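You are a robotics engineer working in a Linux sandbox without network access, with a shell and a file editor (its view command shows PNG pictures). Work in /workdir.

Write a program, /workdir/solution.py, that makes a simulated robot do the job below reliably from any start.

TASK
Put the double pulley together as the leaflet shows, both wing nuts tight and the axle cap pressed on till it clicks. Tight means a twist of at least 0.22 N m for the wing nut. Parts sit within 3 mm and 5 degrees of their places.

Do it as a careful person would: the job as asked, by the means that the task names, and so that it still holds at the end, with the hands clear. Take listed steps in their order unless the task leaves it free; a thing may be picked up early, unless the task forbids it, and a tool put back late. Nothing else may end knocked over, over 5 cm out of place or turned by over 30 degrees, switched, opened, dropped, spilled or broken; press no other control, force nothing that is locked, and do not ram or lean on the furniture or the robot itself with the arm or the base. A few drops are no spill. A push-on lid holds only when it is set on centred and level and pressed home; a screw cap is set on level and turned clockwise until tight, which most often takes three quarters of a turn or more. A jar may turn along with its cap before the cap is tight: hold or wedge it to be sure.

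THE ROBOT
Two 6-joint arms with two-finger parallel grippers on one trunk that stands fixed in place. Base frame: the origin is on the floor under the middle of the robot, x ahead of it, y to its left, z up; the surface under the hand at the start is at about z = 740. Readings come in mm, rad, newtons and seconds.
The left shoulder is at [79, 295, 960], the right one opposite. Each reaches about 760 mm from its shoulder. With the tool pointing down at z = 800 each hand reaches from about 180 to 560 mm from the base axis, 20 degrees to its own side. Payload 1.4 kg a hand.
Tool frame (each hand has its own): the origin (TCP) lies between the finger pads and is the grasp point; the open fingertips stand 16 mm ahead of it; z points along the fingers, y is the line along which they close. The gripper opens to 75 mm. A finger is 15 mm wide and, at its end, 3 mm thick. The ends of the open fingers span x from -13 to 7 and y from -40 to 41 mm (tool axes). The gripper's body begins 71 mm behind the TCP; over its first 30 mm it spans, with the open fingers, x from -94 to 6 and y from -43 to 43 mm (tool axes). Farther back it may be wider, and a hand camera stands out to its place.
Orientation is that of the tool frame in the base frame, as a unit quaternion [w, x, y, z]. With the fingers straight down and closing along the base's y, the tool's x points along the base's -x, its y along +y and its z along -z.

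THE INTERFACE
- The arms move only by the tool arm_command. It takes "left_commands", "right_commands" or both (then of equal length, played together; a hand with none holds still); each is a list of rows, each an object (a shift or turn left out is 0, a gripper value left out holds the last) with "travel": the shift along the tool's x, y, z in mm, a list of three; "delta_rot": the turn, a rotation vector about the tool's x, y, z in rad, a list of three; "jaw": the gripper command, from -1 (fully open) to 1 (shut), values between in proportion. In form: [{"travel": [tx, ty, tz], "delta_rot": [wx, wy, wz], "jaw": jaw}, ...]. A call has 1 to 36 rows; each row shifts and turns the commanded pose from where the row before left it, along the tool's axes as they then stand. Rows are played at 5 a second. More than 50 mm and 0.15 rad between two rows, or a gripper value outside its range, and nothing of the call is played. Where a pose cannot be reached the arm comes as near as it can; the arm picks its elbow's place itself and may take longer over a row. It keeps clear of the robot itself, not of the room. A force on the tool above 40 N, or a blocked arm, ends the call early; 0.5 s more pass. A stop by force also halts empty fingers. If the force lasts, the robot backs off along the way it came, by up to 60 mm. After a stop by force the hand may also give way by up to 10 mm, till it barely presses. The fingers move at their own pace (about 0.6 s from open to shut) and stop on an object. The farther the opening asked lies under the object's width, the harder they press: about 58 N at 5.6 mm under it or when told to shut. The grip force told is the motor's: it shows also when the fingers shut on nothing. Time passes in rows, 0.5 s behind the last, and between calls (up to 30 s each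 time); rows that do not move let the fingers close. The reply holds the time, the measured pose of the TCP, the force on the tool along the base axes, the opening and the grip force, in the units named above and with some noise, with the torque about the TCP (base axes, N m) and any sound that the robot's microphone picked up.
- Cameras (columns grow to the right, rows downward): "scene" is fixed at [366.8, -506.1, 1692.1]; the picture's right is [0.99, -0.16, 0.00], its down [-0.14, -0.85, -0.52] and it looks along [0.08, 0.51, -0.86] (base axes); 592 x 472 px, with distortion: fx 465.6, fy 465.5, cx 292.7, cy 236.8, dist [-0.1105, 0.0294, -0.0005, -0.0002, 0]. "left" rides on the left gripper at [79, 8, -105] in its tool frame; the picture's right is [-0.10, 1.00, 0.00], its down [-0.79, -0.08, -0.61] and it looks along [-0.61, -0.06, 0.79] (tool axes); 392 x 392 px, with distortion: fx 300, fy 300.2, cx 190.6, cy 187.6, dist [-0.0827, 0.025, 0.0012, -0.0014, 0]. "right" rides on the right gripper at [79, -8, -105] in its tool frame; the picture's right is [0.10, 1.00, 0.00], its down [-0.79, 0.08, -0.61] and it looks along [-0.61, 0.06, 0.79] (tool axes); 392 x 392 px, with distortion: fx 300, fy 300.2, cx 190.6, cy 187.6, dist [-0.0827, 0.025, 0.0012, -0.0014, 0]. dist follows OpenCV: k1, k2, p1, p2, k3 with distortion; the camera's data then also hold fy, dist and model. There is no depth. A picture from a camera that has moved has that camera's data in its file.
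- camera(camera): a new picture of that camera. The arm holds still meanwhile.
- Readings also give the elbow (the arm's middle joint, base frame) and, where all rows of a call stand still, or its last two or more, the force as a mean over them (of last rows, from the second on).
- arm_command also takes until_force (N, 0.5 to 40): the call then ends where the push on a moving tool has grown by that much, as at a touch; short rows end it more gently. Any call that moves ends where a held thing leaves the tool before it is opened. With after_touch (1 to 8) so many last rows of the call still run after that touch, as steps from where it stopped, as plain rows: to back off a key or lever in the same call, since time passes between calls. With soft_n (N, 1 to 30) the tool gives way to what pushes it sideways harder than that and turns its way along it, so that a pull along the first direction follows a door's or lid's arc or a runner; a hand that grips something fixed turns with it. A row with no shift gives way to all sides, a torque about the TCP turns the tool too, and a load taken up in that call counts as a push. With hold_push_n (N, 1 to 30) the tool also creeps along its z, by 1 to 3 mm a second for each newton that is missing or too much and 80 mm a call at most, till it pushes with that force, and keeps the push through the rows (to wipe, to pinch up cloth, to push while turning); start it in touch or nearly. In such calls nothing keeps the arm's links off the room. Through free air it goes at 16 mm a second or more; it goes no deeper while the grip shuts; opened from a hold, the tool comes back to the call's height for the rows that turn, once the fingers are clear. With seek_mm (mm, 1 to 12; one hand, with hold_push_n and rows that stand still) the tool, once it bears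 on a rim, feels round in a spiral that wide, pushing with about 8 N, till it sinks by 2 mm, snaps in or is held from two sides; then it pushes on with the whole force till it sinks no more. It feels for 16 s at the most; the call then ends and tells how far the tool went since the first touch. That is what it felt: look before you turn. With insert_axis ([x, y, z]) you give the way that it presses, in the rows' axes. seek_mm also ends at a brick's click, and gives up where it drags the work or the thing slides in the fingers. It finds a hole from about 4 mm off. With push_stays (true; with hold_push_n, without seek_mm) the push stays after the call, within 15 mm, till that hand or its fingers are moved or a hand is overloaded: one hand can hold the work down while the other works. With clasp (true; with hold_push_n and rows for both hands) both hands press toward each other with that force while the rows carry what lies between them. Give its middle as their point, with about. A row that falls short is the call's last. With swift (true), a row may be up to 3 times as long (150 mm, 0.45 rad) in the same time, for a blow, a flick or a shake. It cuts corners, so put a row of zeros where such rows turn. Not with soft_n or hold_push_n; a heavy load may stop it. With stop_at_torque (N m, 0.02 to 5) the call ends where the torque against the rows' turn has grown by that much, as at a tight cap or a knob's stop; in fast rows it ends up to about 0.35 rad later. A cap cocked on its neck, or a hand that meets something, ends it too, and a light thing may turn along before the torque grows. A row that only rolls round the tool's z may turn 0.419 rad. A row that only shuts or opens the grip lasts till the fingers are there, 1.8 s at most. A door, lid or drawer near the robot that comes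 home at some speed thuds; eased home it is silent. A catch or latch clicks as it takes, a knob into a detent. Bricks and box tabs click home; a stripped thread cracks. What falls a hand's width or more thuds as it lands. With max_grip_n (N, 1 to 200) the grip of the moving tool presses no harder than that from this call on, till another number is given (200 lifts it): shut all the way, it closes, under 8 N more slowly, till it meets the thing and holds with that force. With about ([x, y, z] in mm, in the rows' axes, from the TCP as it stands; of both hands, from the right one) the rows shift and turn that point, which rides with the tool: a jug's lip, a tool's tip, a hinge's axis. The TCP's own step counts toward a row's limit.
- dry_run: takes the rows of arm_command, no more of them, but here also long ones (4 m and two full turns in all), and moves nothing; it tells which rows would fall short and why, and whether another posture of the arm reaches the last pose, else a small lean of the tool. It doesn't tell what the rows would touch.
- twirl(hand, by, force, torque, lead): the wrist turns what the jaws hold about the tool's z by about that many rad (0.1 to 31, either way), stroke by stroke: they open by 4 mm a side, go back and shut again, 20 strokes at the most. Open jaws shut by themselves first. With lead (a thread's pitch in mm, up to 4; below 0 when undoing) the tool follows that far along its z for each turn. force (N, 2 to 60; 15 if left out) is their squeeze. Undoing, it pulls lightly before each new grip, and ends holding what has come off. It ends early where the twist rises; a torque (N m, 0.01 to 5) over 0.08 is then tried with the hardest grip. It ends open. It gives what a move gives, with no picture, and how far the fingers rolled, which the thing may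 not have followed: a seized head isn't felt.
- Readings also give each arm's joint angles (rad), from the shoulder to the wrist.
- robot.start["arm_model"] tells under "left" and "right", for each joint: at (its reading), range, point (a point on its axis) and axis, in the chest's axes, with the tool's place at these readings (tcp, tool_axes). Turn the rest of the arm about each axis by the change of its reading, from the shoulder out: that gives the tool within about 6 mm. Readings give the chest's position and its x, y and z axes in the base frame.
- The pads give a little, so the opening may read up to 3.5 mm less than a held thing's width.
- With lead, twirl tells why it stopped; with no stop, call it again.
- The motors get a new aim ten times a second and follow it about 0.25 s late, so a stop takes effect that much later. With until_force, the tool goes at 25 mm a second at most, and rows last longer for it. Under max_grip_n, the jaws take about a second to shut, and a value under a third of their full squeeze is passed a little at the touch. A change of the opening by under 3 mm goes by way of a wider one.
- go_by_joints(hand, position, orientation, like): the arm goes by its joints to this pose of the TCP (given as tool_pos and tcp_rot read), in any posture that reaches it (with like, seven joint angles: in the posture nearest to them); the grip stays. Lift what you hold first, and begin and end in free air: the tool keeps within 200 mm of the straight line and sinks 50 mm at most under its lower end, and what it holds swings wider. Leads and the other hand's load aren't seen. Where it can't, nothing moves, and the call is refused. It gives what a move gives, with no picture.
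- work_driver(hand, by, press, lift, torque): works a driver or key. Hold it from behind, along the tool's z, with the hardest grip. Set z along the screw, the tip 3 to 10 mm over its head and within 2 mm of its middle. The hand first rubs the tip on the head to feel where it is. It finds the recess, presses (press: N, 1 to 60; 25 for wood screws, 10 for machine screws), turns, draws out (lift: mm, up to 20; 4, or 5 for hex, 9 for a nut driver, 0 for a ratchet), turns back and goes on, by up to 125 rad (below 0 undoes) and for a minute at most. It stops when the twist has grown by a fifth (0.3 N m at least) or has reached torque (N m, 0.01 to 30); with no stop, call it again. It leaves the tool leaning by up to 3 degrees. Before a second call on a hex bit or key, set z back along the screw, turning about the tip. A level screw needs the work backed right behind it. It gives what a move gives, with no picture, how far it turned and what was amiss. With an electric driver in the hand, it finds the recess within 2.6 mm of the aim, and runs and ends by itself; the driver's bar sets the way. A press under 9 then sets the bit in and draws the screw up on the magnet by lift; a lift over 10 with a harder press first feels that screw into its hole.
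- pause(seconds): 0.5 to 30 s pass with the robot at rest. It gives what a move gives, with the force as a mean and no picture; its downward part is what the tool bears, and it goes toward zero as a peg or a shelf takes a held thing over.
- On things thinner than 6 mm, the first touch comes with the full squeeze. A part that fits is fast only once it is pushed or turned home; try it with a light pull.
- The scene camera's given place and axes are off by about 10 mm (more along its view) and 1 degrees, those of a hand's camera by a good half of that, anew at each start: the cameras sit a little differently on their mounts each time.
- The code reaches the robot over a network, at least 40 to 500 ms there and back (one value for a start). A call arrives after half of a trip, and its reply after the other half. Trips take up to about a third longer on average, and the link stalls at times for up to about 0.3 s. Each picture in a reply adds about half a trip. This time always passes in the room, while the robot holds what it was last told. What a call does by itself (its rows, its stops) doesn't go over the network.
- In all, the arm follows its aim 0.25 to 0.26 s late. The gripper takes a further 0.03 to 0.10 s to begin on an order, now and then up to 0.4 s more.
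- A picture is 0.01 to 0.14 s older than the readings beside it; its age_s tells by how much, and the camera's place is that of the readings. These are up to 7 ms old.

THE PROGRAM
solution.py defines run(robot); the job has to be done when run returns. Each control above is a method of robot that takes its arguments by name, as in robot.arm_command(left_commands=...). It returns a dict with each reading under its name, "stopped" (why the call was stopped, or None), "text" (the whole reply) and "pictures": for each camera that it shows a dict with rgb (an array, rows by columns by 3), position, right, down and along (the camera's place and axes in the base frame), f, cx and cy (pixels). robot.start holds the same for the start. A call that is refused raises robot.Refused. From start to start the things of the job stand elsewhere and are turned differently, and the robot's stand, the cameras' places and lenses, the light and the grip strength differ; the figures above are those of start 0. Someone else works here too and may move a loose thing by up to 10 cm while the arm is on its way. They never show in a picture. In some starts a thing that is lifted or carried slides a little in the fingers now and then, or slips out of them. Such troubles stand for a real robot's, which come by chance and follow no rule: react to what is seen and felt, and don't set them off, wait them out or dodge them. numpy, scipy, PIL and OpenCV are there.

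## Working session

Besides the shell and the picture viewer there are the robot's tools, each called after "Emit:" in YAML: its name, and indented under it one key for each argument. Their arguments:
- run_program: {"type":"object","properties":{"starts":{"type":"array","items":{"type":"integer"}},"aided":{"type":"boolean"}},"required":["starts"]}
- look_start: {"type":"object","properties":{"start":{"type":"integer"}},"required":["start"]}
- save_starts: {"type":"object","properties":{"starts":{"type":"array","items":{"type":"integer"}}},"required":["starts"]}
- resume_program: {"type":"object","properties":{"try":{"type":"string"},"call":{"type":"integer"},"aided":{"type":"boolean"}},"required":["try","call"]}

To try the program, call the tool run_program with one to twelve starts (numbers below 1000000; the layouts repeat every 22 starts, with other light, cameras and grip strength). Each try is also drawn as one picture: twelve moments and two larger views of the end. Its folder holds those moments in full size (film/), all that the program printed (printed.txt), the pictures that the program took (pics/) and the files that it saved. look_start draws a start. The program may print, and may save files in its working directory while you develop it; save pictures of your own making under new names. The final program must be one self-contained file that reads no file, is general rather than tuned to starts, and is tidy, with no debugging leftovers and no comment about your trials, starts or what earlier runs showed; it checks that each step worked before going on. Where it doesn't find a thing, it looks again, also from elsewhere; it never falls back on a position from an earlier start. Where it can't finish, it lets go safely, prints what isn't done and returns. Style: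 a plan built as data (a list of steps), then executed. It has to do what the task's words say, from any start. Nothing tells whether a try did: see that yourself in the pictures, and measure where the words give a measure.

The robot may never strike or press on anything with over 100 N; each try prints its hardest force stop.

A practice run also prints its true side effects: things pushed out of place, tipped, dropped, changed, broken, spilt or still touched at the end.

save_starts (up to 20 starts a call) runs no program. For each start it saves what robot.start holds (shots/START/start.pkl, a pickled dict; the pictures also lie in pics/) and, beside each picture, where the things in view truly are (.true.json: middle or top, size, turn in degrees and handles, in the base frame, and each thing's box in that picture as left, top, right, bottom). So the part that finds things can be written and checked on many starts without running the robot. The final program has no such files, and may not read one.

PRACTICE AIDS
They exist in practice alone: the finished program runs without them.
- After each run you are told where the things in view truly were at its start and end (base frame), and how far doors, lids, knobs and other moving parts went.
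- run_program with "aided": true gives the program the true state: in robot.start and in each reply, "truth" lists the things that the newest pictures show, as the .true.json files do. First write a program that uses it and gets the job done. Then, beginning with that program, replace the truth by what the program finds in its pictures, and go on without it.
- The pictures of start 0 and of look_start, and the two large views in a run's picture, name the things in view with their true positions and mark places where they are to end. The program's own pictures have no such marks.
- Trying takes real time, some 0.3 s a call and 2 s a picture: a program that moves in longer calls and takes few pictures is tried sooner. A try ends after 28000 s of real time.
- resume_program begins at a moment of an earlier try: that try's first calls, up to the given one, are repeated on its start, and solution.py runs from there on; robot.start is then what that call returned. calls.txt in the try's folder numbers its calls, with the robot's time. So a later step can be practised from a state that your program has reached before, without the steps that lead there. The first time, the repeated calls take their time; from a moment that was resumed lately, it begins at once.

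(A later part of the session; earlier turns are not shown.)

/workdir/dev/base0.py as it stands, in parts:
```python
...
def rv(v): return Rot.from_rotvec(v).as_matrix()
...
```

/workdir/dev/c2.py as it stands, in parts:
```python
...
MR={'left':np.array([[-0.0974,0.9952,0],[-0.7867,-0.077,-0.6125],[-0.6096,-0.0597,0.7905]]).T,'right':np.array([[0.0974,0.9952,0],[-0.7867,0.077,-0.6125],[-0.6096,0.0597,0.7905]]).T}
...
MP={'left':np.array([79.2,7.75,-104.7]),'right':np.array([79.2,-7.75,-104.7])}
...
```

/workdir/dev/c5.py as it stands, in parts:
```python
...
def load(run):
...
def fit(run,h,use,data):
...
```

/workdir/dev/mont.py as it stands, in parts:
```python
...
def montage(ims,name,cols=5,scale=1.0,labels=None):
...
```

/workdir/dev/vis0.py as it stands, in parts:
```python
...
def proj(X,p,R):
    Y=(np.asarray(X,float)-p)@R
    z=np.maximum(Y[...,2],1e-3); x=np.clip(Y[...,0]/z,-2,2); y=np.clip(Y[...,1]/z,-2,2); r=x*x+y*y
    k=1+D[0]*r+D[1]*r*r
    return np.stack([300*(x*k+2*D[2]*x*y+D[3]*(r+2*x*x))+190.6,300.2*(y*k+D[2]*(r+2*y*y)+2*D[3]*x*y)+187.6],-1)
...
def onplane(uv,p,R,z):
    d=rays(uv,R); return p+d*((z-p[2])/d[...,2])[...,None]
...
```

View /workdir/tmp/a.png

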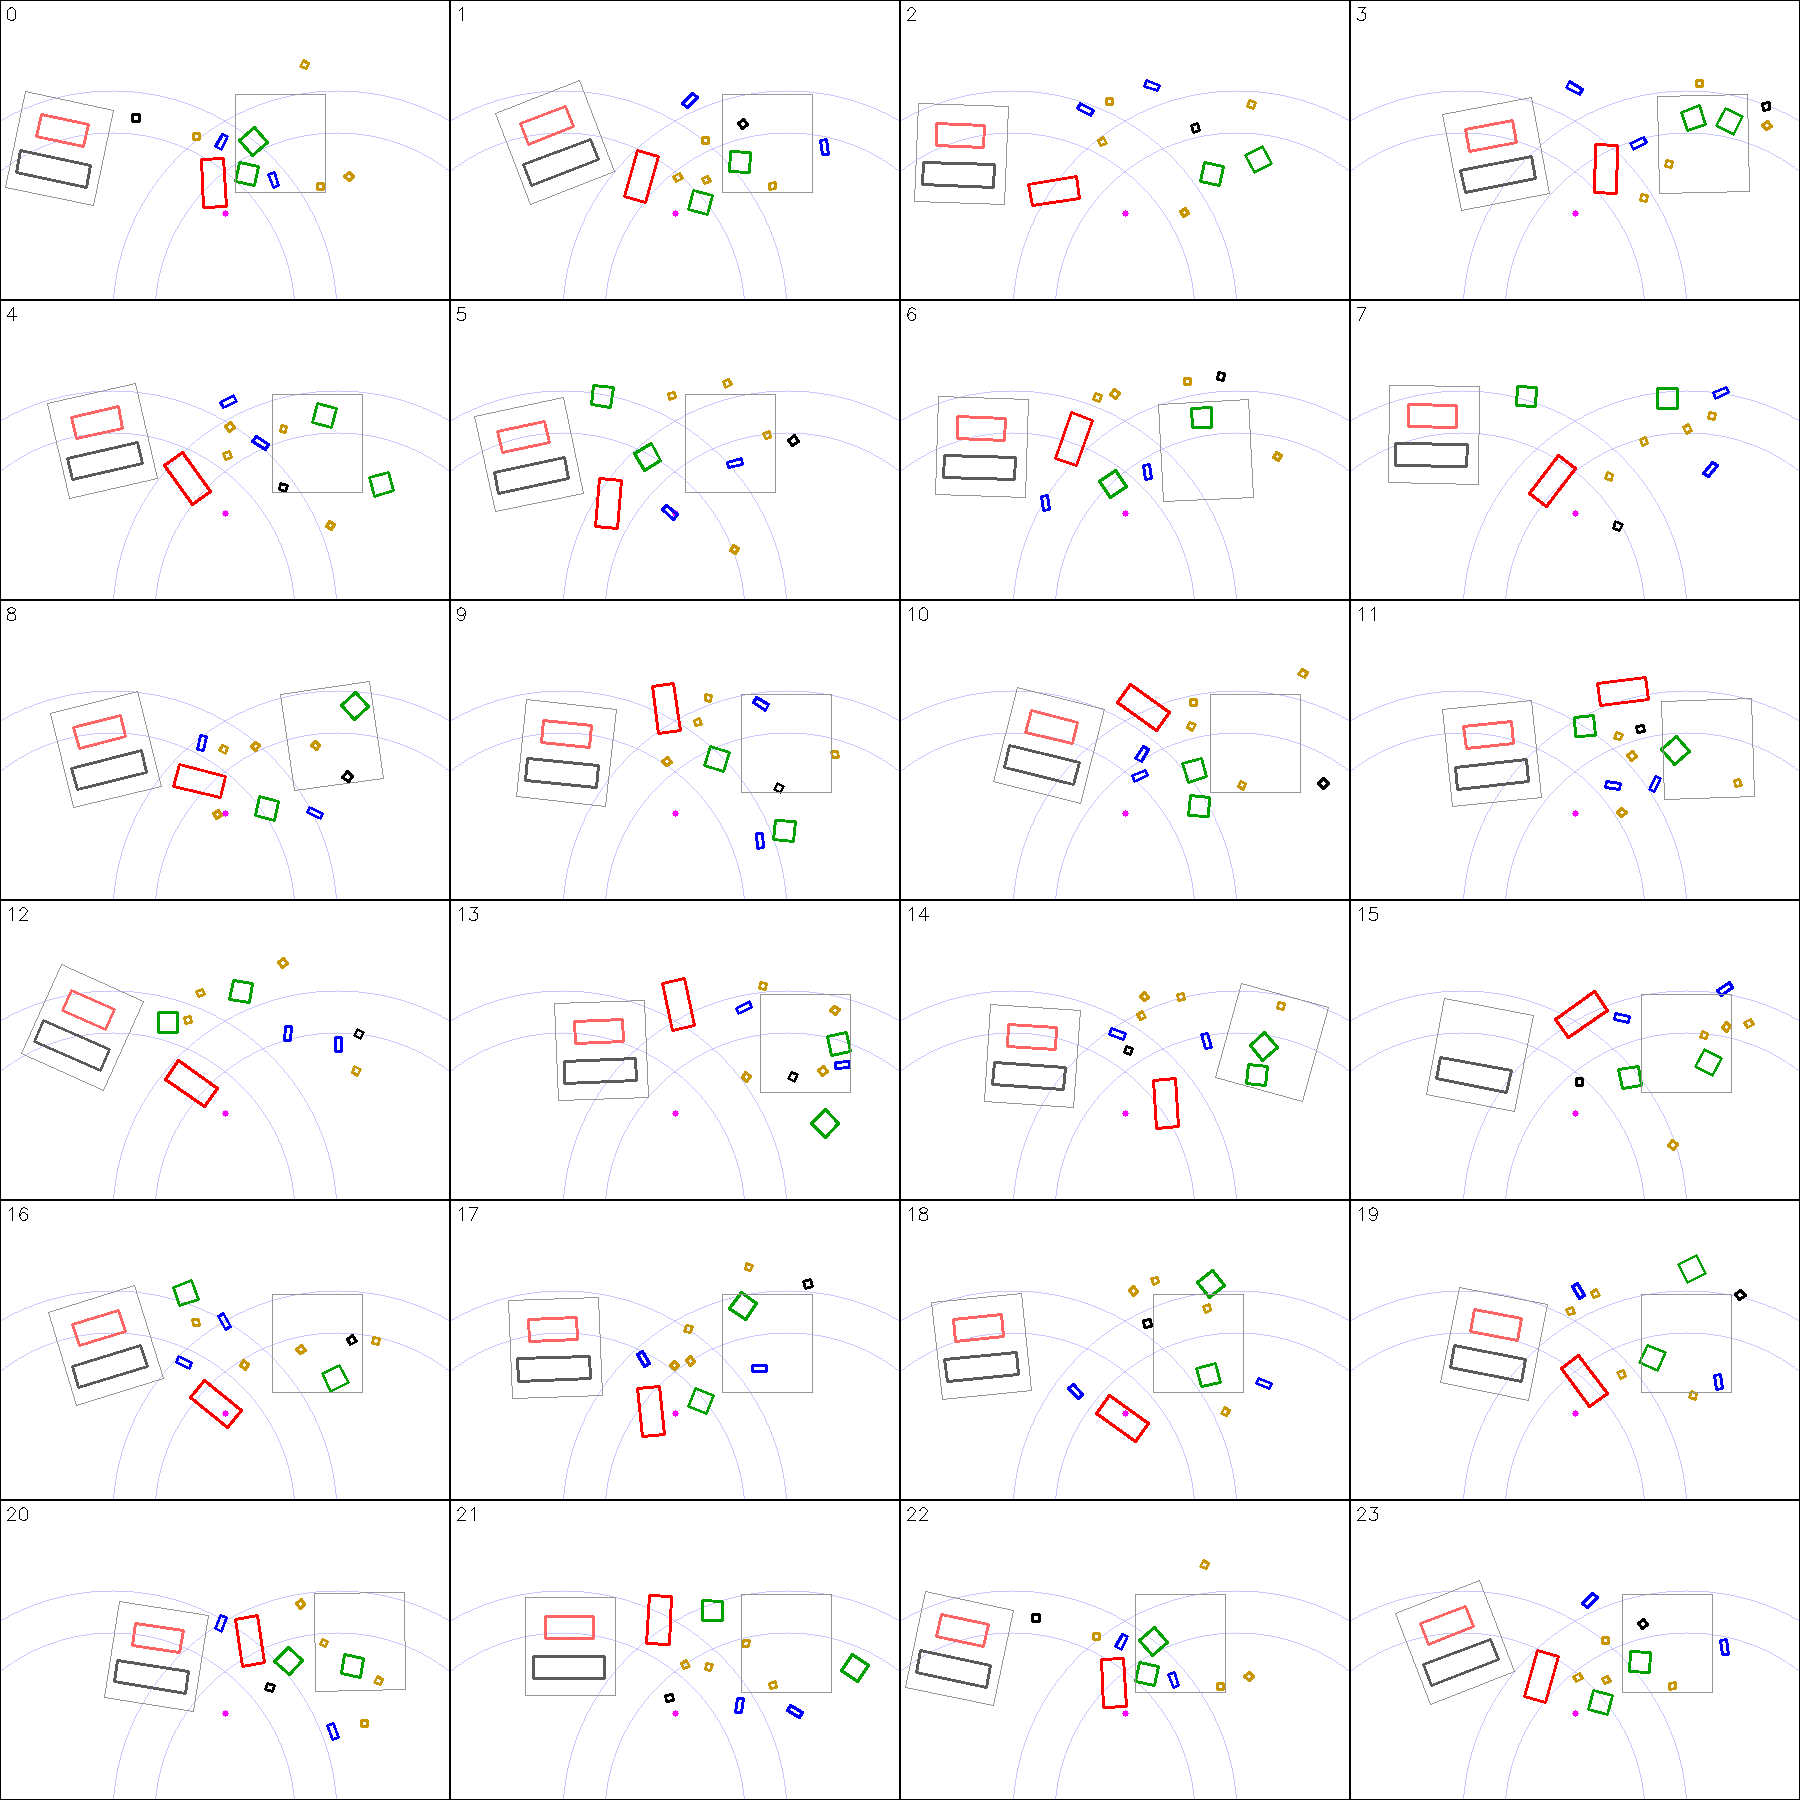

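View /workdir/tmp/m0.png

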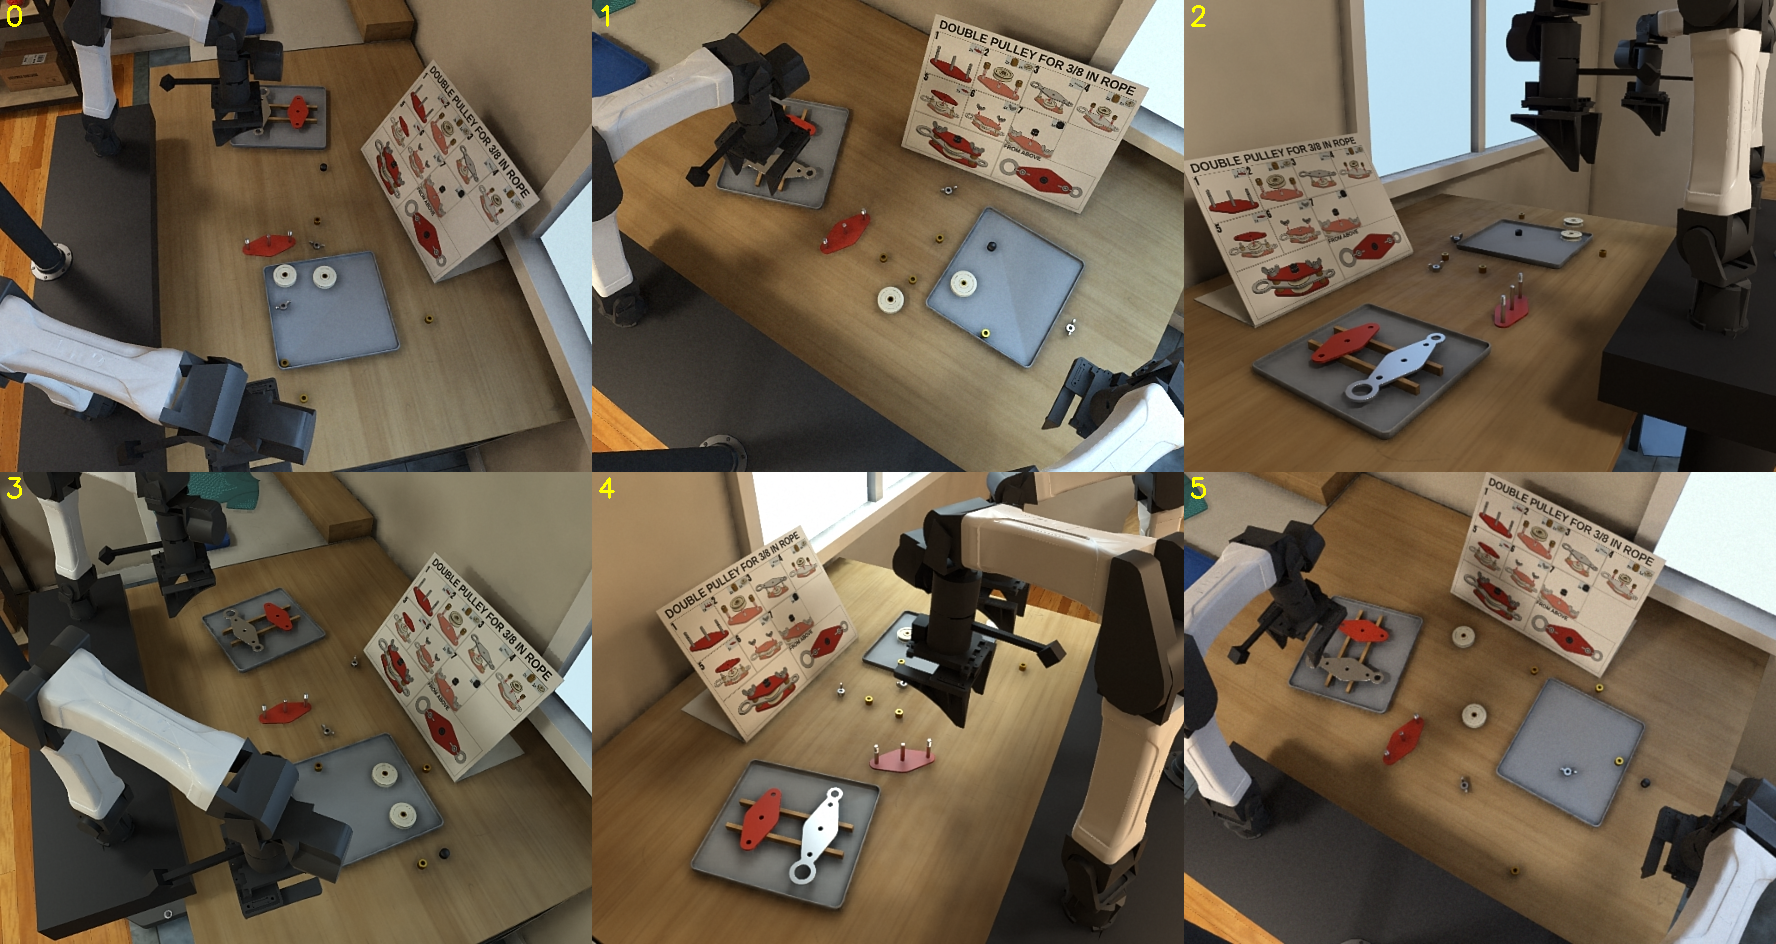

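```bash
cd /workdir; cat > dev/t1.py <<'E'
from c5 import *
ims=[]
for run in('005_start1','005_start16','005_start8'):
    truth,cal,V=pickle.load(open(f'tmp/cal_{run}.pkl','rb'))
    for h in('right','left'):
        o=cal[h]; print(run,h,{k:o[k] for k in('dq','mp','mr','g','bt','d')})
        W=[v for v in V if v['h']==h]; print([v['w'] for v in W[:6]])
        for v in W[:4]: ims.append(v['rgb'][110:230,90:320])
montage(ims,'tmp/a.png',cols=4,scale=2)
E
python3 dev/t1.py
```

```text
005_start1 right {'dq': array([-0.4 , -0.02,  0.06,  4.38,  1.69, -0.45]), 'mp': array([-4.77,  1.63,  4.67]), 'mr': array([-0.12,  0.17, -0.13]), 'g': array([ 0.  ,  0.07, -0.17,  0.9 ,  0.8 ,  0.  ]), 'bt': array([16.39, -2.3 , -2.75]), 'd': array([-0.11, -0.08, -0.03, -0.02, -0.03,  0.05])}
[0.0, 15.0, 37.0, 75.0, 75.0, 75.0]
005_start1 left {'dq': array([-0.08, -0.62,  0.82,  4.46, -1.49, -1.69]), 'mp': array([-4.29, -3.54, -1.51]), 'mr': array([-0.52, -0.07,  0.01]), 'g': array([ 0.  ,  0.13, -0.18,  0.57,  0.37,  0.  ]), 'bt': array([21.49,  8.51, -3.67]), 'd': array([-0.12,  0.06,  0.11, -0.  , -0.08, -0.14])}
[0.0, 15.0, 37.0, 75.0, 75.0, 75.0]
005_start16 right {'dq': array([-0.04, -1.52,  1.07,  0.86, -0.07,  0.35]), 'mp': array([ 0.34, -2.36,  4.55]), 'mr': array([-0.18,  0.79,  0.18]), 'g': array([ 0.  ,  0.1 , -0.02,  0.12,  0.44,  0.  ]), 'bt': array([ 9.12, -0.21, -4.18]), 'd': array([-0.11, -0.04, -0.  , -0.01, -0.01,  0.04])}
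[0.0, 15.1, 36.9, 74.9, 74.9, 74.9]
005_start16 left {'dq': array([ 0.54, -1.09,  1.04,  1.41, -0.78, -3.85]), 'mp': array([-2.54, -1.25, -6.06]), 'mr': array([-0.75, -0.59, -0.36]), 'g': array([ 0.  ,  0.08, -0.12,  0.38,  0.14,  0.  ]), 'bt': array([10.02,  0.85, -5.14]), 'd': array([-0.09, -0.03, -0.  , -0.03, -0.04, -0.02])}
[0.0, 15.1, 36.9, 74.9, 74.9, 74.9]
005_start8 right {'dq': array([-0.64, -0.12, -0.13, -3.1 ,  2.46, -3.01]), 'mp': array([ 0.08,  3.68, -3.86]), 'mr': array([-0.29, -0.41, -0.56]), 'g': array([ 0.  ,  0.07, -0.25,  0.31,  0.11,  0.  ]), 'bt': array([-18.26,  -2.07,  -3.95]), 'd': array([-0.09, -0.06, -0.04, -0.01, -0.02, -0.  ])}
[0.0, 15.0, 37.1, 74.9, 74.9, 74.9]
005_start8 left {'dq': array([-0.65, -1.68,  1.21,  2.52,  1.33,  1.51]), 'mp': array([-5.62,  4.37,  2.27]), 'mr': array([ 0.17, -0.1 , -0.11]), 'g': array([ 0.  ,  0.13, -0.15,  0.5 ,  0.25,  0.  ]), 'bt': array([12.91, -0.99, -7.45]), 'd': array([-0.11, -0.05, -0.01, -0.03, -0.04, -0.03])}
[0.0, 15.0, 37.1, 74.9, 74.9, 74.9]
```

View /workdir/tmp/a.png

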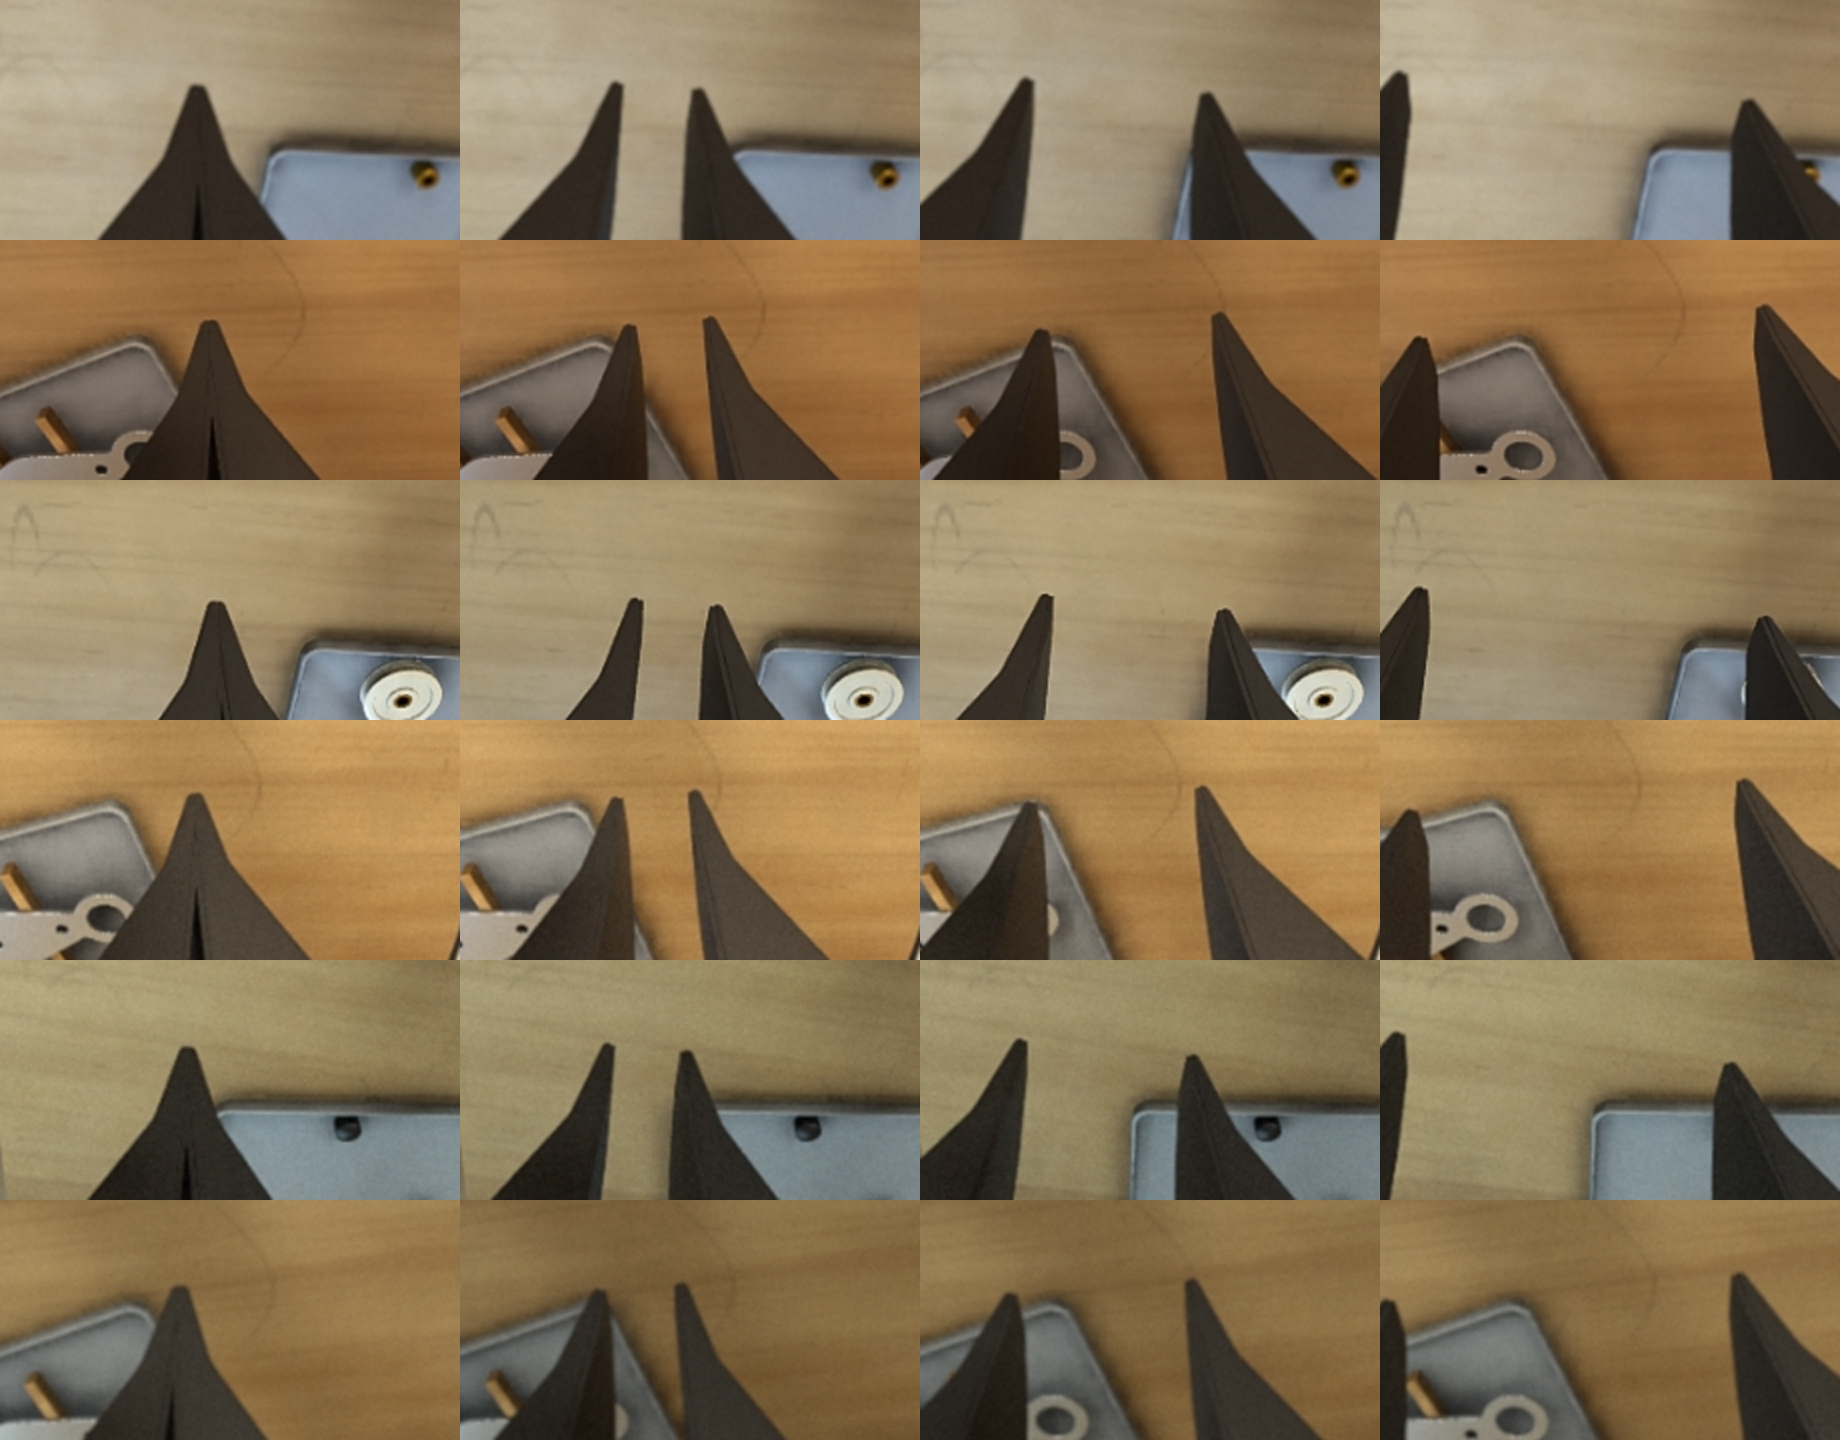

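```bash
cd /workdir; cat > dev/t2.py <<'E'
from c5 import *
def tip(gray,guess):
    u0,v0=(np.round(guess)-[30,35]).astype(int); w=cv2.resize(gray[v0:v0+80,u0:u0+60],None,fx=4,fy=4,interpolation=cv2.INTER_CUBIC)
    dark=w<(np.percentile(w,5)+np.median(w[:80]))/2
    lab,n=ndi.label(dark); k=np.bincount(lab[-1][lab[-1]>0]).argmax(); vv,uu=np.nonzero(lab==k)
    top=np.sort(vv)[12]; s=vv<top+8
    return np.array([u0+(uu[s].mean()+.5)/4-.5,v0+(top+.5)/4-.5])
for run in('005_start1','005_start16','005_start8'):
    truth,cal,V=pickle.load(open(f'tmp/cal_{run}.pkl','rb'))
    for h in('right','left'):
        o=cal[h]; W=[v for v in V if v['h']==h]; p=MP[h]+o['mp']; R=rv(np.radians(o['mr']))@MR[h]
        g=np.percentile([v['rgb'].astype(np.float32).mean(2) for v in W[4:14]],70,axis=0).astype(np.float32)
        out=[]
        for y in(-38.5,38.5):
            uv=tip(g,proj([4,y,16],MP[h],MR[h])); out.append(onplane(uv,p,R,16))
        uv=tip(W[0]['rgb'].astype(np.float32).mean(2),proj([4,0,16],MP[h],MR[h]))
        print(run,h,*out,'sep',out[1]-out[0],'mid',(out[0]+out[1])/2,'closed',onplane(uv,p,R,16))
E
python3 dev/t2.py
```

```text
005_start1 right [  4.96 -39.59  16.  ] [ 5.42 39.66 16.  ] sep [ 0.46 79.25  0.  ] mid [ 5.19  0.03 16.  ] closed [ 5.23 -0.01 16.  ]
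005_start1 left [  2.54 -40.87  16.  ] [ 2.78 41.17 16.  ] sep [ 0.25 82.04 -0.  ] mid [ 2.66  0.15 16.  ] closed [ 2.64  0.12 16.  ]
005_start16 right [  2.91 -39.75  16.  ] [ 2.23 41.71 16.  ] sep [-0.68 81.46 -0.  ] mid [ 2.57  0.98 16.  ] closed [ 2.71  0.91 16.  ]
005_start16 left [  2.1  -41.25  16.  ] [ 2.43 40.95 16.  ] sep [ 0.33 82.2   0.  ] mid [ 2.26 -0.15 16.  ] closed [ 2.43 -0.12 16.  ]
005_start8 right [  2.72 -39.85  16.  ] [ 2.38 42.   16.  ] sep [-0.34 81.85  0.  ] mid [ 2.55  1.08 16.  ] closed [ 2.64  1.14 16.  ]
005_start8 left [  2.63 -40.99  16.  ] [ 2.33 40.92 16.  ] sep [-0.3  81.91  0.  ] mid [ 2.48 -0.04 16.  ] closed [ 2.74 -0.05 16.  ]
```

```bash
cd /workdir; cat > dev/t3.py <<'E'
exec(open('dev/t2.py').read().split('for run in')[0])
out=[]
for s in range(40):
    st=pickle.load(open(f'shots/{s}/start.pkl','rb'))
    for h in('right','left'):
        g=st['pictures'][h]['rgb'].astype(np.float32).mean(2)
        try: a,b=[onplane(tip(g,proj([4,y,16],MP[h],MR[h])),MP[h],MR[h],16) for y in(-40,40)]
        except Exception: continue
        if abs((b-a)[0])<2.5 and 72<(b-a)[1]<92: out.append([*((a+b)/2)[:2],*(b-a)[:2]])
out=np.array(out); print(len(out),out.mean(0),np.median(out,0),out.std(0)); print(np.sort(out[:,3]))
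for run in('005_start1','005_start16','005_start8'):
    truth,cal,V=pickle.load(open(f'tmp/cal_{run}.pkl','rb'))
    for h in('right','left'):
        o=cal[h]; W=[v for v in V if v['h']==h]; p=MP[h]+o['mp']; R=rv(np.radians(o['mr']))@MR[h]; S=[]
        for v in W[2:4]:
            g=v['rgb'].astype(np.float32).mean(2); w=v['w']/2+3
            a,b=[onplane(tip(g,proj([2.5,y,16],p,R)),p,R,16) for y in(-w,w)]; S.append((b-a)[1])
        print(S,(S[1]-S[0])/38)
E
python3 dev/t3.py
```

```text
52 [ 5.66  0.18  0.04 79.62] [ 6.94  0.62  0.05 79.47] [4.52 3.79 0.69 4.14]
[72.62 72.98 73.26 73.56 73.9  74.22 74.29 74.57 75.03 75.45 75.49 75.73 75.93 76.74 76.81 76.83 77.18 77.23 77.3  77.84 77.94 78.57 78.64 78.78 79.08 79.16 79.77 80.09 80.6  80.76 80.8  80.88 80.89 81.05 81.15 81.54 82.16 82.38 82.9  82.93 83.3
 83.51 83.63 83.86 84.08 84.74 85.35 85.61 86.68 86.68 87.21 88.79]
[np.float64(40.70727275070065), np.float64(79.20785834733344)] 1.013173305174547
[np.float64(42.23928194541449), np.float64(82.02100602263567)] 1.0468874757163469
[np.float64(41.837903573911674), np.float64(81.43759249228415)] 1.0420970767992757
[np.float64(41.718202992969864), np.float64(82.06667938202965)] 1.0618020102384154
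[np.float64(42.08992125286542), np.float64(81.83606055041068)] 1.0459510341459277
[np.float64(42.012359258897206), np.float64(81.8036435229322)] 1.0471390595798684
```

```bash
cd /workdir; cat > dev/t4.py <<'E'
exec(open('dev/t2.py').read().split('for run in')[0])
import c5
for run in('005_start1','005_start16','005_start8'):
    truth,cal,V=pickle.load(open(f'tmp/cal_{run}.pkl','rb')); data=load(run)
    for h in('right','left'):
        W=[v for v in V if v['h']==h]
        for use in (['dq','mp','mr','d','g','bt'],['dq','mp','mr','d','g','bt','f'],['dq','mp','mr','d','g','bt','ln']):
            import io,contextlib
            f=io.StringIO()
            with contextlib.redirect_stdout(f): o,e,O,P=fit(run,h,use,data)
            p=MP[h]+o['mp']; R=rv(np.radians(o['mr']))@MR[h]; S=[]
            for v in W[2:4]:
                g=v['rgb'].astype(np.float32).mean(2); w=v['w']/2+3
                a,b=[onplane((tip(g,proj([2.5,y,16],p,R))-190-o['f'][1:])/(1+o['f'][0]/300)+190,p,R,16) for y in(-w,w)]; S.append((b-a)[1])
            print(f.getvalue().split('dq')[0],'mp',o['mp'],'mr',o['mr'],'f',o['f'],'ln',o['ln'],'mid',(a+b)[:2]/2,'sep %.1f slope %.3f'%(S[1],(S[1]-S[0])/38))
E
python3 dev/t4.py
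```

```text
005_start1 r med 0.53 p90 1.18 cost 262  mp [-4.77  1.63  4.67] mr [-0.12  0.17 -0.13] f [0. 0. 0.] ln [0. 0. 0. 0. 0. 0.] mid [5.18 0.01] sep 79.2 slope 1.013
005_start1 r med 0.50 p90 1.11 cost 257  mp [-5.16  1.37  4.59] mr [-0.09 -0.09 -0.11] f [-0.6  -0.74  1.64] ln [0. 0. 0. 0. 0. 0.] mid [ 4.94 -0.08] sep 79.3 slope 1.015
005_start1 r med 0.45 p90 1.11 cost 231  mp [-5.05  1.7   3.17] mr [-0.11  0.18 -0.12] f [0. 0. 0.] ln [-3.53 -1.3  -1.4   2.76 -1.18 -0.29] mid [4.03 0.12] sep 80.2 slope 1.026
005_start1 l med 0.56 p90 1.19 cost 177  mp [-4.29 -3.54 -1.51] mr [-0.52 -0.07  0.01] f [0. 0. 0.] ln [0. 0. 0. 0. 0. 0.] mid [2.6 0.1] sep 82.0 slope 1.047
005_start1 l med 0.54 p90 1.10 cost 172  mp [-4.   -3.29 -3.62] mr [-0.58 -0.58 -0.01] f [1.3  0.84 3.48] ln [0. 0. 0. 0. 0. 0.] mid [2.01 0.19] sep 82.9 slope 1.058
005_start1 l med 0.46 p90 0.99 cost 154  mp [-4.53 -2.91 -2.89] mr [-0.32 -0.   -0.02] f [0. 0. 0.] ln [-2.31  3.   -3.09  0.27 -1.5  -2.11] mid [1.73 0.23] sep 82.9 slope 1.058
005_start16 r med 0.44 p90 1.02 cost 136  mp [ 0.34 -2.36  4.55] mr [-0.18  0.79  0.18] f [0. 0. 0.] ln [0. 0. 0. 0. 0. 0.] mid [2.57 0.96] sep 81.4 slope 1.042
005_start16 r med 0.43 p90 0.97 cost 134  mp [-0.13 -2.37  4.6 ] mr [-0.15  0.68  0.18] f [-0.8  -0.3   0.81] ln [0. 0. 0. 0. 0. 0.] mid [2.33 0.98] sep 81.6 slope 1.044
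005_start16 r med 0.41 p90 0.98 cost 133  mp [ 0.38 -2.27  4.31] mr [-0.15  0.76  0.18] f [0. 0. 0.] ln [-0.51 -0.09 -1.24  1.11 -0.62 -0.1 ] mid [2.37 1.01] sep 81.6 slope 1.045
005_start16 l med 0.44 p90 0.87 cost 198  mp [-2.54 -1.25 -6.06] mr [-0.75 -0.59 -0.36] f [0. 0. 0.] ln [0. 0. 0. 0. 0. 0.] mid [ 2.33 -0.14] sep 82.1 slope 1.062
005_start16 l med 0.39 p90 0.84 cost 180  mp [-1.45 -2.16 -7.54] mr [-0.49 -1.05 -0.29] f [ 2.05 -2.39  2.92] ln [0. 0. 0. 0. 0. 0.] mid [ 2.53 -0.55] sep 82.4 slope 1.063
005_start16 l med 0.41 p90 0.85 cost 184  mp [-2.9  -1.08 -7.06] mr [-0.72 -0.52 -0.37] f [0. 0. 0.] ln [-1.31  0.9  -0.96 -0.47 -1.16 -1.3 ] mid [ 1.59 -0.09] sep 82.7 slope 1.068
005_start8 r med 0.48 p90 1.20 cost 210  mp [ 0.08  3.68 -3.86] mr [-0.29 -0.41 -0.56] f [0. 0. 0.] ln [0. 0. 0. 0. 0. 0.] mid [2.48 1.06] sep 81.8 slope 1.046
005_start8 r med 0.45 p90 1.02 cost 205  mp [-0.06  2.96 -4.09] mr [ 0.   -0.69 -0.49] f [-0.56 -2.55  1.49] ln [0. 0. 0. 0. 0. 0.] mid [2.36 0.73] sep 82.1 slope 1.049
005_start8 r med 0.38 p90 1.05 cost 197  mp [-0.57  2.7  -4.  ] mr [-0.56 -0.23 -0.49] f [0. 0. 0.] ln [-1.93  1.07 -1.51 -1.09 -0.38 -3.14] mid [2.24 0.63] sep 81.8 slope 1.045
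005_start8 l med 0.40 p90 0.90 cost 201  mp [-5.62  4.37  2.27] mr [ 0.17 -0.1  -0.11] f [0. 0. 0.] ln [0. 0. 0. 0. 0. 0.] mid [ 2.55 -0.05] sep 81.8 slope 1.047
005_start8 l med 0.38 p90 0.88 cost 198  mp [-4.95  4.14  1.55] mr [ 0.31 -0.26 -0.09] f [ 1.37 -1.05  1.06] ln [0. 0. 0. 0. 0. 0.] mid [ 2.76 -0.18] sep 81.9 slope 1.049
005_start8 l med 0.40 p90 0.90 cost 193  mp [-5.85  4.51  1.68] mr [ 0.2  -0.04 -0.12] f [0. 0. 0.] ln [ 0.33  0.31 -1.73 -0.53 -0.5  -0.97] mid [ 2.12 -0.05] sep 82.2 slope 1.052
```

```bash
cd /workdir; mkdir -p src; python3 - <<'E'
import pickle
L=pickle.load(open('runs/004_start0/log.pkl','rb'))
for n,k,r in L:
    if n=='camera':
        c=r['pictures'][k['camera']]; print({k:v for k,v in c.items() if k!='rgb'}); print(r.keys()); break
for n,k,r in L:
    if n=='arm_command': print(r); break
print(L[0][2]['arm_model']['left'])
E
cat runs/006_start1/calls.txt | head -8
```

```text
{'position': array([339.7,  40.4, 935.8]), 'right': array([ 0.0991,  0.9951, -0.0056]), 'down': array([ 0.7824, -0.0745,  0.6184]), 'along': array([ 0.6148, -0.0656, -0.7859]), 'f': 300.0, 'cx': 190.6, 'cy': 187.6, 'fy': 300.2, 'dist': array([-0.0827,  0.025 ,  0.0012, -0.0014,  0.    ]), 'model': 'radial', 'age_s': 0.039}
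dict_keys(['stopped', 'text', 'taken', 'truth', 'pictures'])
{'stopped': None, 'text': "time: 1.2\nleft_tool_pos: [331.2, 150.1, 901.3]\nleft_tcp_rot: [0.004, 0.0, 1.0, 0.0]\nleft_force: [0.3, -0.3, 0.5]\nleft_moment: [-0.01, 0.03, 0.0]\nleft_width: 75.0\nleft_gripper_force: 0.1\nleft_joint angles: [0.445, 0.326, 0.0, 1.758, 1.051, 1.573, 0.443]\nleft_elbow: [154.1, 255.1, 1210.0]\nright_tool_pos: [293.1, -420.0, 1001.4]\nright_tcp_rot: [0.003, 0.003, 1.0, -0.012]\nright_force: [0.1, 0.1, -0.5]\nright_moment: [0.01, 0.03, -0.02]\nright_width: 75.0\nright_gripper_force: 0.2\nright_joint angles: [-0.398, 0.103, 0.0, 1.632, 1.393, 1.592, -0.391]\nright_elbow: [103.0, -318.0, 1222.9]\nleft joints allow a turn about the tool's z of: [2.618, -1.571]\nchest position: [-0.1, 0.1, 960.0]\nchest axes: [[1.0, 0.0, 0.0], [0.0, 1.0, 0.0], [0.0, 0.0, 1.0]]", 'time': 1.2, 'left_tool_pos': [331.2, 150.1, 901.3], 'left_tcp_rot': [0.004, 0.0, 1.0, 0.0], 'left_force': [0.3, -0.3, 0.5], 'left_moment': [-0.01, 0.03, 0.0], 'left_width': 75.0, 'left_gripper_force': 0.1, 'left_joint angles': [0.445, 0.326, 0.0, 1.758, 1.051, 1.573, 0.443], 'left_elbow': [154.1, 255.1, 1210.0], 'right_tool_pos': [293.1, -420.0, 1001.4], 'right_tcp_rot': [0.003, 0.003, 1.0, -0.012], 'right_force': [0.1, 0.1, -0.5], 'right_moment': [0.01, 0.03, -0.02], 'right_width': 75.0, 'right_gripper_force': 0.2, 'right_joint angles': [-0.398, 0.103, 0.0, 1.632, 1.393, 1.592, -0.391], 'right_elbow': [103.0, -318.0, 1222.9], "left joints allow a turn about the tool's z of": [2.618, -1.571], 'chest position': [-0.1, 0.1, 960.0], 'chest axes': [[1.0, 0.0, 0.0], [0.0, 1.0, 0.0], [0.0, 0.0, 1.0]], 'truth': [{'name': 'pulley frame', 'centre': [412.0, 30.0, 766.0], 'size': [128.0, 59.0, 52.0], 'yaw': -177.0, 'tilt': 0, 'foot_top_z':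 [740.0, 792.0]}, {'name': 'pulley wheel', 'centre': [523.0, -76.0, 750.0], 'size': [52.0, 52.0, 13.0], 'yaw': 42.0, 'tilt': 0, 'foot_top_z': [744.0, 757.0]}, {'name': 'cheek plate', 'centre': [552.0, 434.0, 760.0], 'size': [128.0, 59.0, 4.0], 'yaw': -102.0, 'tilt': 0, 'foot_top_z': [758.0, 762.0]}, {'name': 'eye plate', 'centre': [450.0, 457.0, 760.0], 'size': [191.0, 59.0, 4.0], 'yaw': -102.0, 'tilt': 0, 'foot_top_z': [758.0, 762.0]}, {'name': 'brass spacer', 'centre': [403.0, -255.0, 751.0], 'size': [16.0, 16.0, 14.0], 'yaw': 84.0, 'tilt': 0, 'foot_top_z': [744.0, 758.0]}, {'name': 'brass spacer', 'centre': [536.0, 76.0, 747.0], 'size': [16.0, 16.0, 14.0], 'yaw': -2.0, 'tilt': 0, 'foot_top_z': [740.0, 754.0]}, {'name': 'pulley wheel', 'centre': [436.0, -58.0, 750.0], 'size': [52.0, 52.0, 13.0], 'yaw': -102.0, 'tilt': 0, 'foot_top_z': [744.0, 757.0]}, {'name': 'brass spacer', 'centre': [727.0, -213.0, 747.0], 'size': [16.0, 16.0, 14.0], 'yaw': 64.0, 'tilt': 0, 'foot_top_z': [740.0, 754.0]}, {'name': 'brass spacer', 'centre': [429.0, -331.0, 747.0], 'size': [16.0, 16.0, 14.0], 'yaw': -45.0, 'tilt': 0, 'foot_top_z': [740.0, 754.0]}, {'name': 'wing nut', 'centre': [522.0, 9.0, 750.0], 'size': [38.0, 16.0, 20.0], 'yaw': -27.0, 'tilt': 0, 'foot_top_z': [740.0, 760.0]}, {'name': 'wing nut', 'centre': [420.0, -130.0, 754.0], 'size': [38.0, 16.0, 20.0], 'yaw': -161.0, 'tilt': 0, 'foot_top_z': [744.0, 764.0]}, {'name': 'axle cap', 'centre': [585.0, 237.0, 747.0], 'size': [18.0, 18.0, 15.0], 'yaw': -179.0, 'tilt': 0, 'foot_top_z': [740.0, 755.0]}, {'name': 'plate tray', 'centre': [503.0, 441.0, 749.0], 'size': [240.0, 260.0, 18.0], 'yaw': -102.0, 'tilt': 0, 'foot_top_z': [740.0, 758.0]}, {'name': 'wheel tray', 'centre': [518.0, -147.0, 747.0], 'size': [240.0, 260.0, 14.0], 'yaw':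 -90.0, 'tilt': 0, 'foot_top_z': [740.0, 754.0]}], 'pictures': {}}
{'at': [0.27471, 0.22567, 0.0, 1.65126, 1.25786, 1.57533, 0.27489], 'range': [[-2.58309, 3.01942], [-1.53589, 2.05949], [0.0, 0.0], [0.03491, 3.05433], [-1.53589, 1.53589], [0.03491, 3.10669], [-2.05949, 2.05949]], 'point': [[60.0, 300.0, -40.9], [79.2, 294.6, 0.0], [79.2, 294.6, 0.0], [136.1, 278.5, 257.3], [378.4, 210.3, 240.7], [416.9, 199.4, 166.9], [379.1, 210.2, 131.4]], 'axis': [[0.0, 0.0, -1.0], [0.2713, 0.9625, 0.0], [0.0, 0.0, 0.0], [0.2713, 0.9625, 0.0], [0.2713, 0.9625, 0.0], [0.9625, -0.2713, 0.0068], [-0.0077, -0.0025, 1.0]], 'slides': [False, False, False, False, False, False, False], 'tcp': [336.1, 210.5, 0.0], 'tool_axes': [[-1.0, -0.0002, -0.0077], [-0.0002, 1.0, 0.0025], [0.0077, 0.0025, -1.0]]}
1 2.4 s arm_command
2 5.9 s arm_command
3 6.7 s arm_command
4 8.3 s arm_command
5 9.8 s arm_command
6 11.4 s arm_command
7 12.2 s arm_command
8 12.9 s arm_command
```

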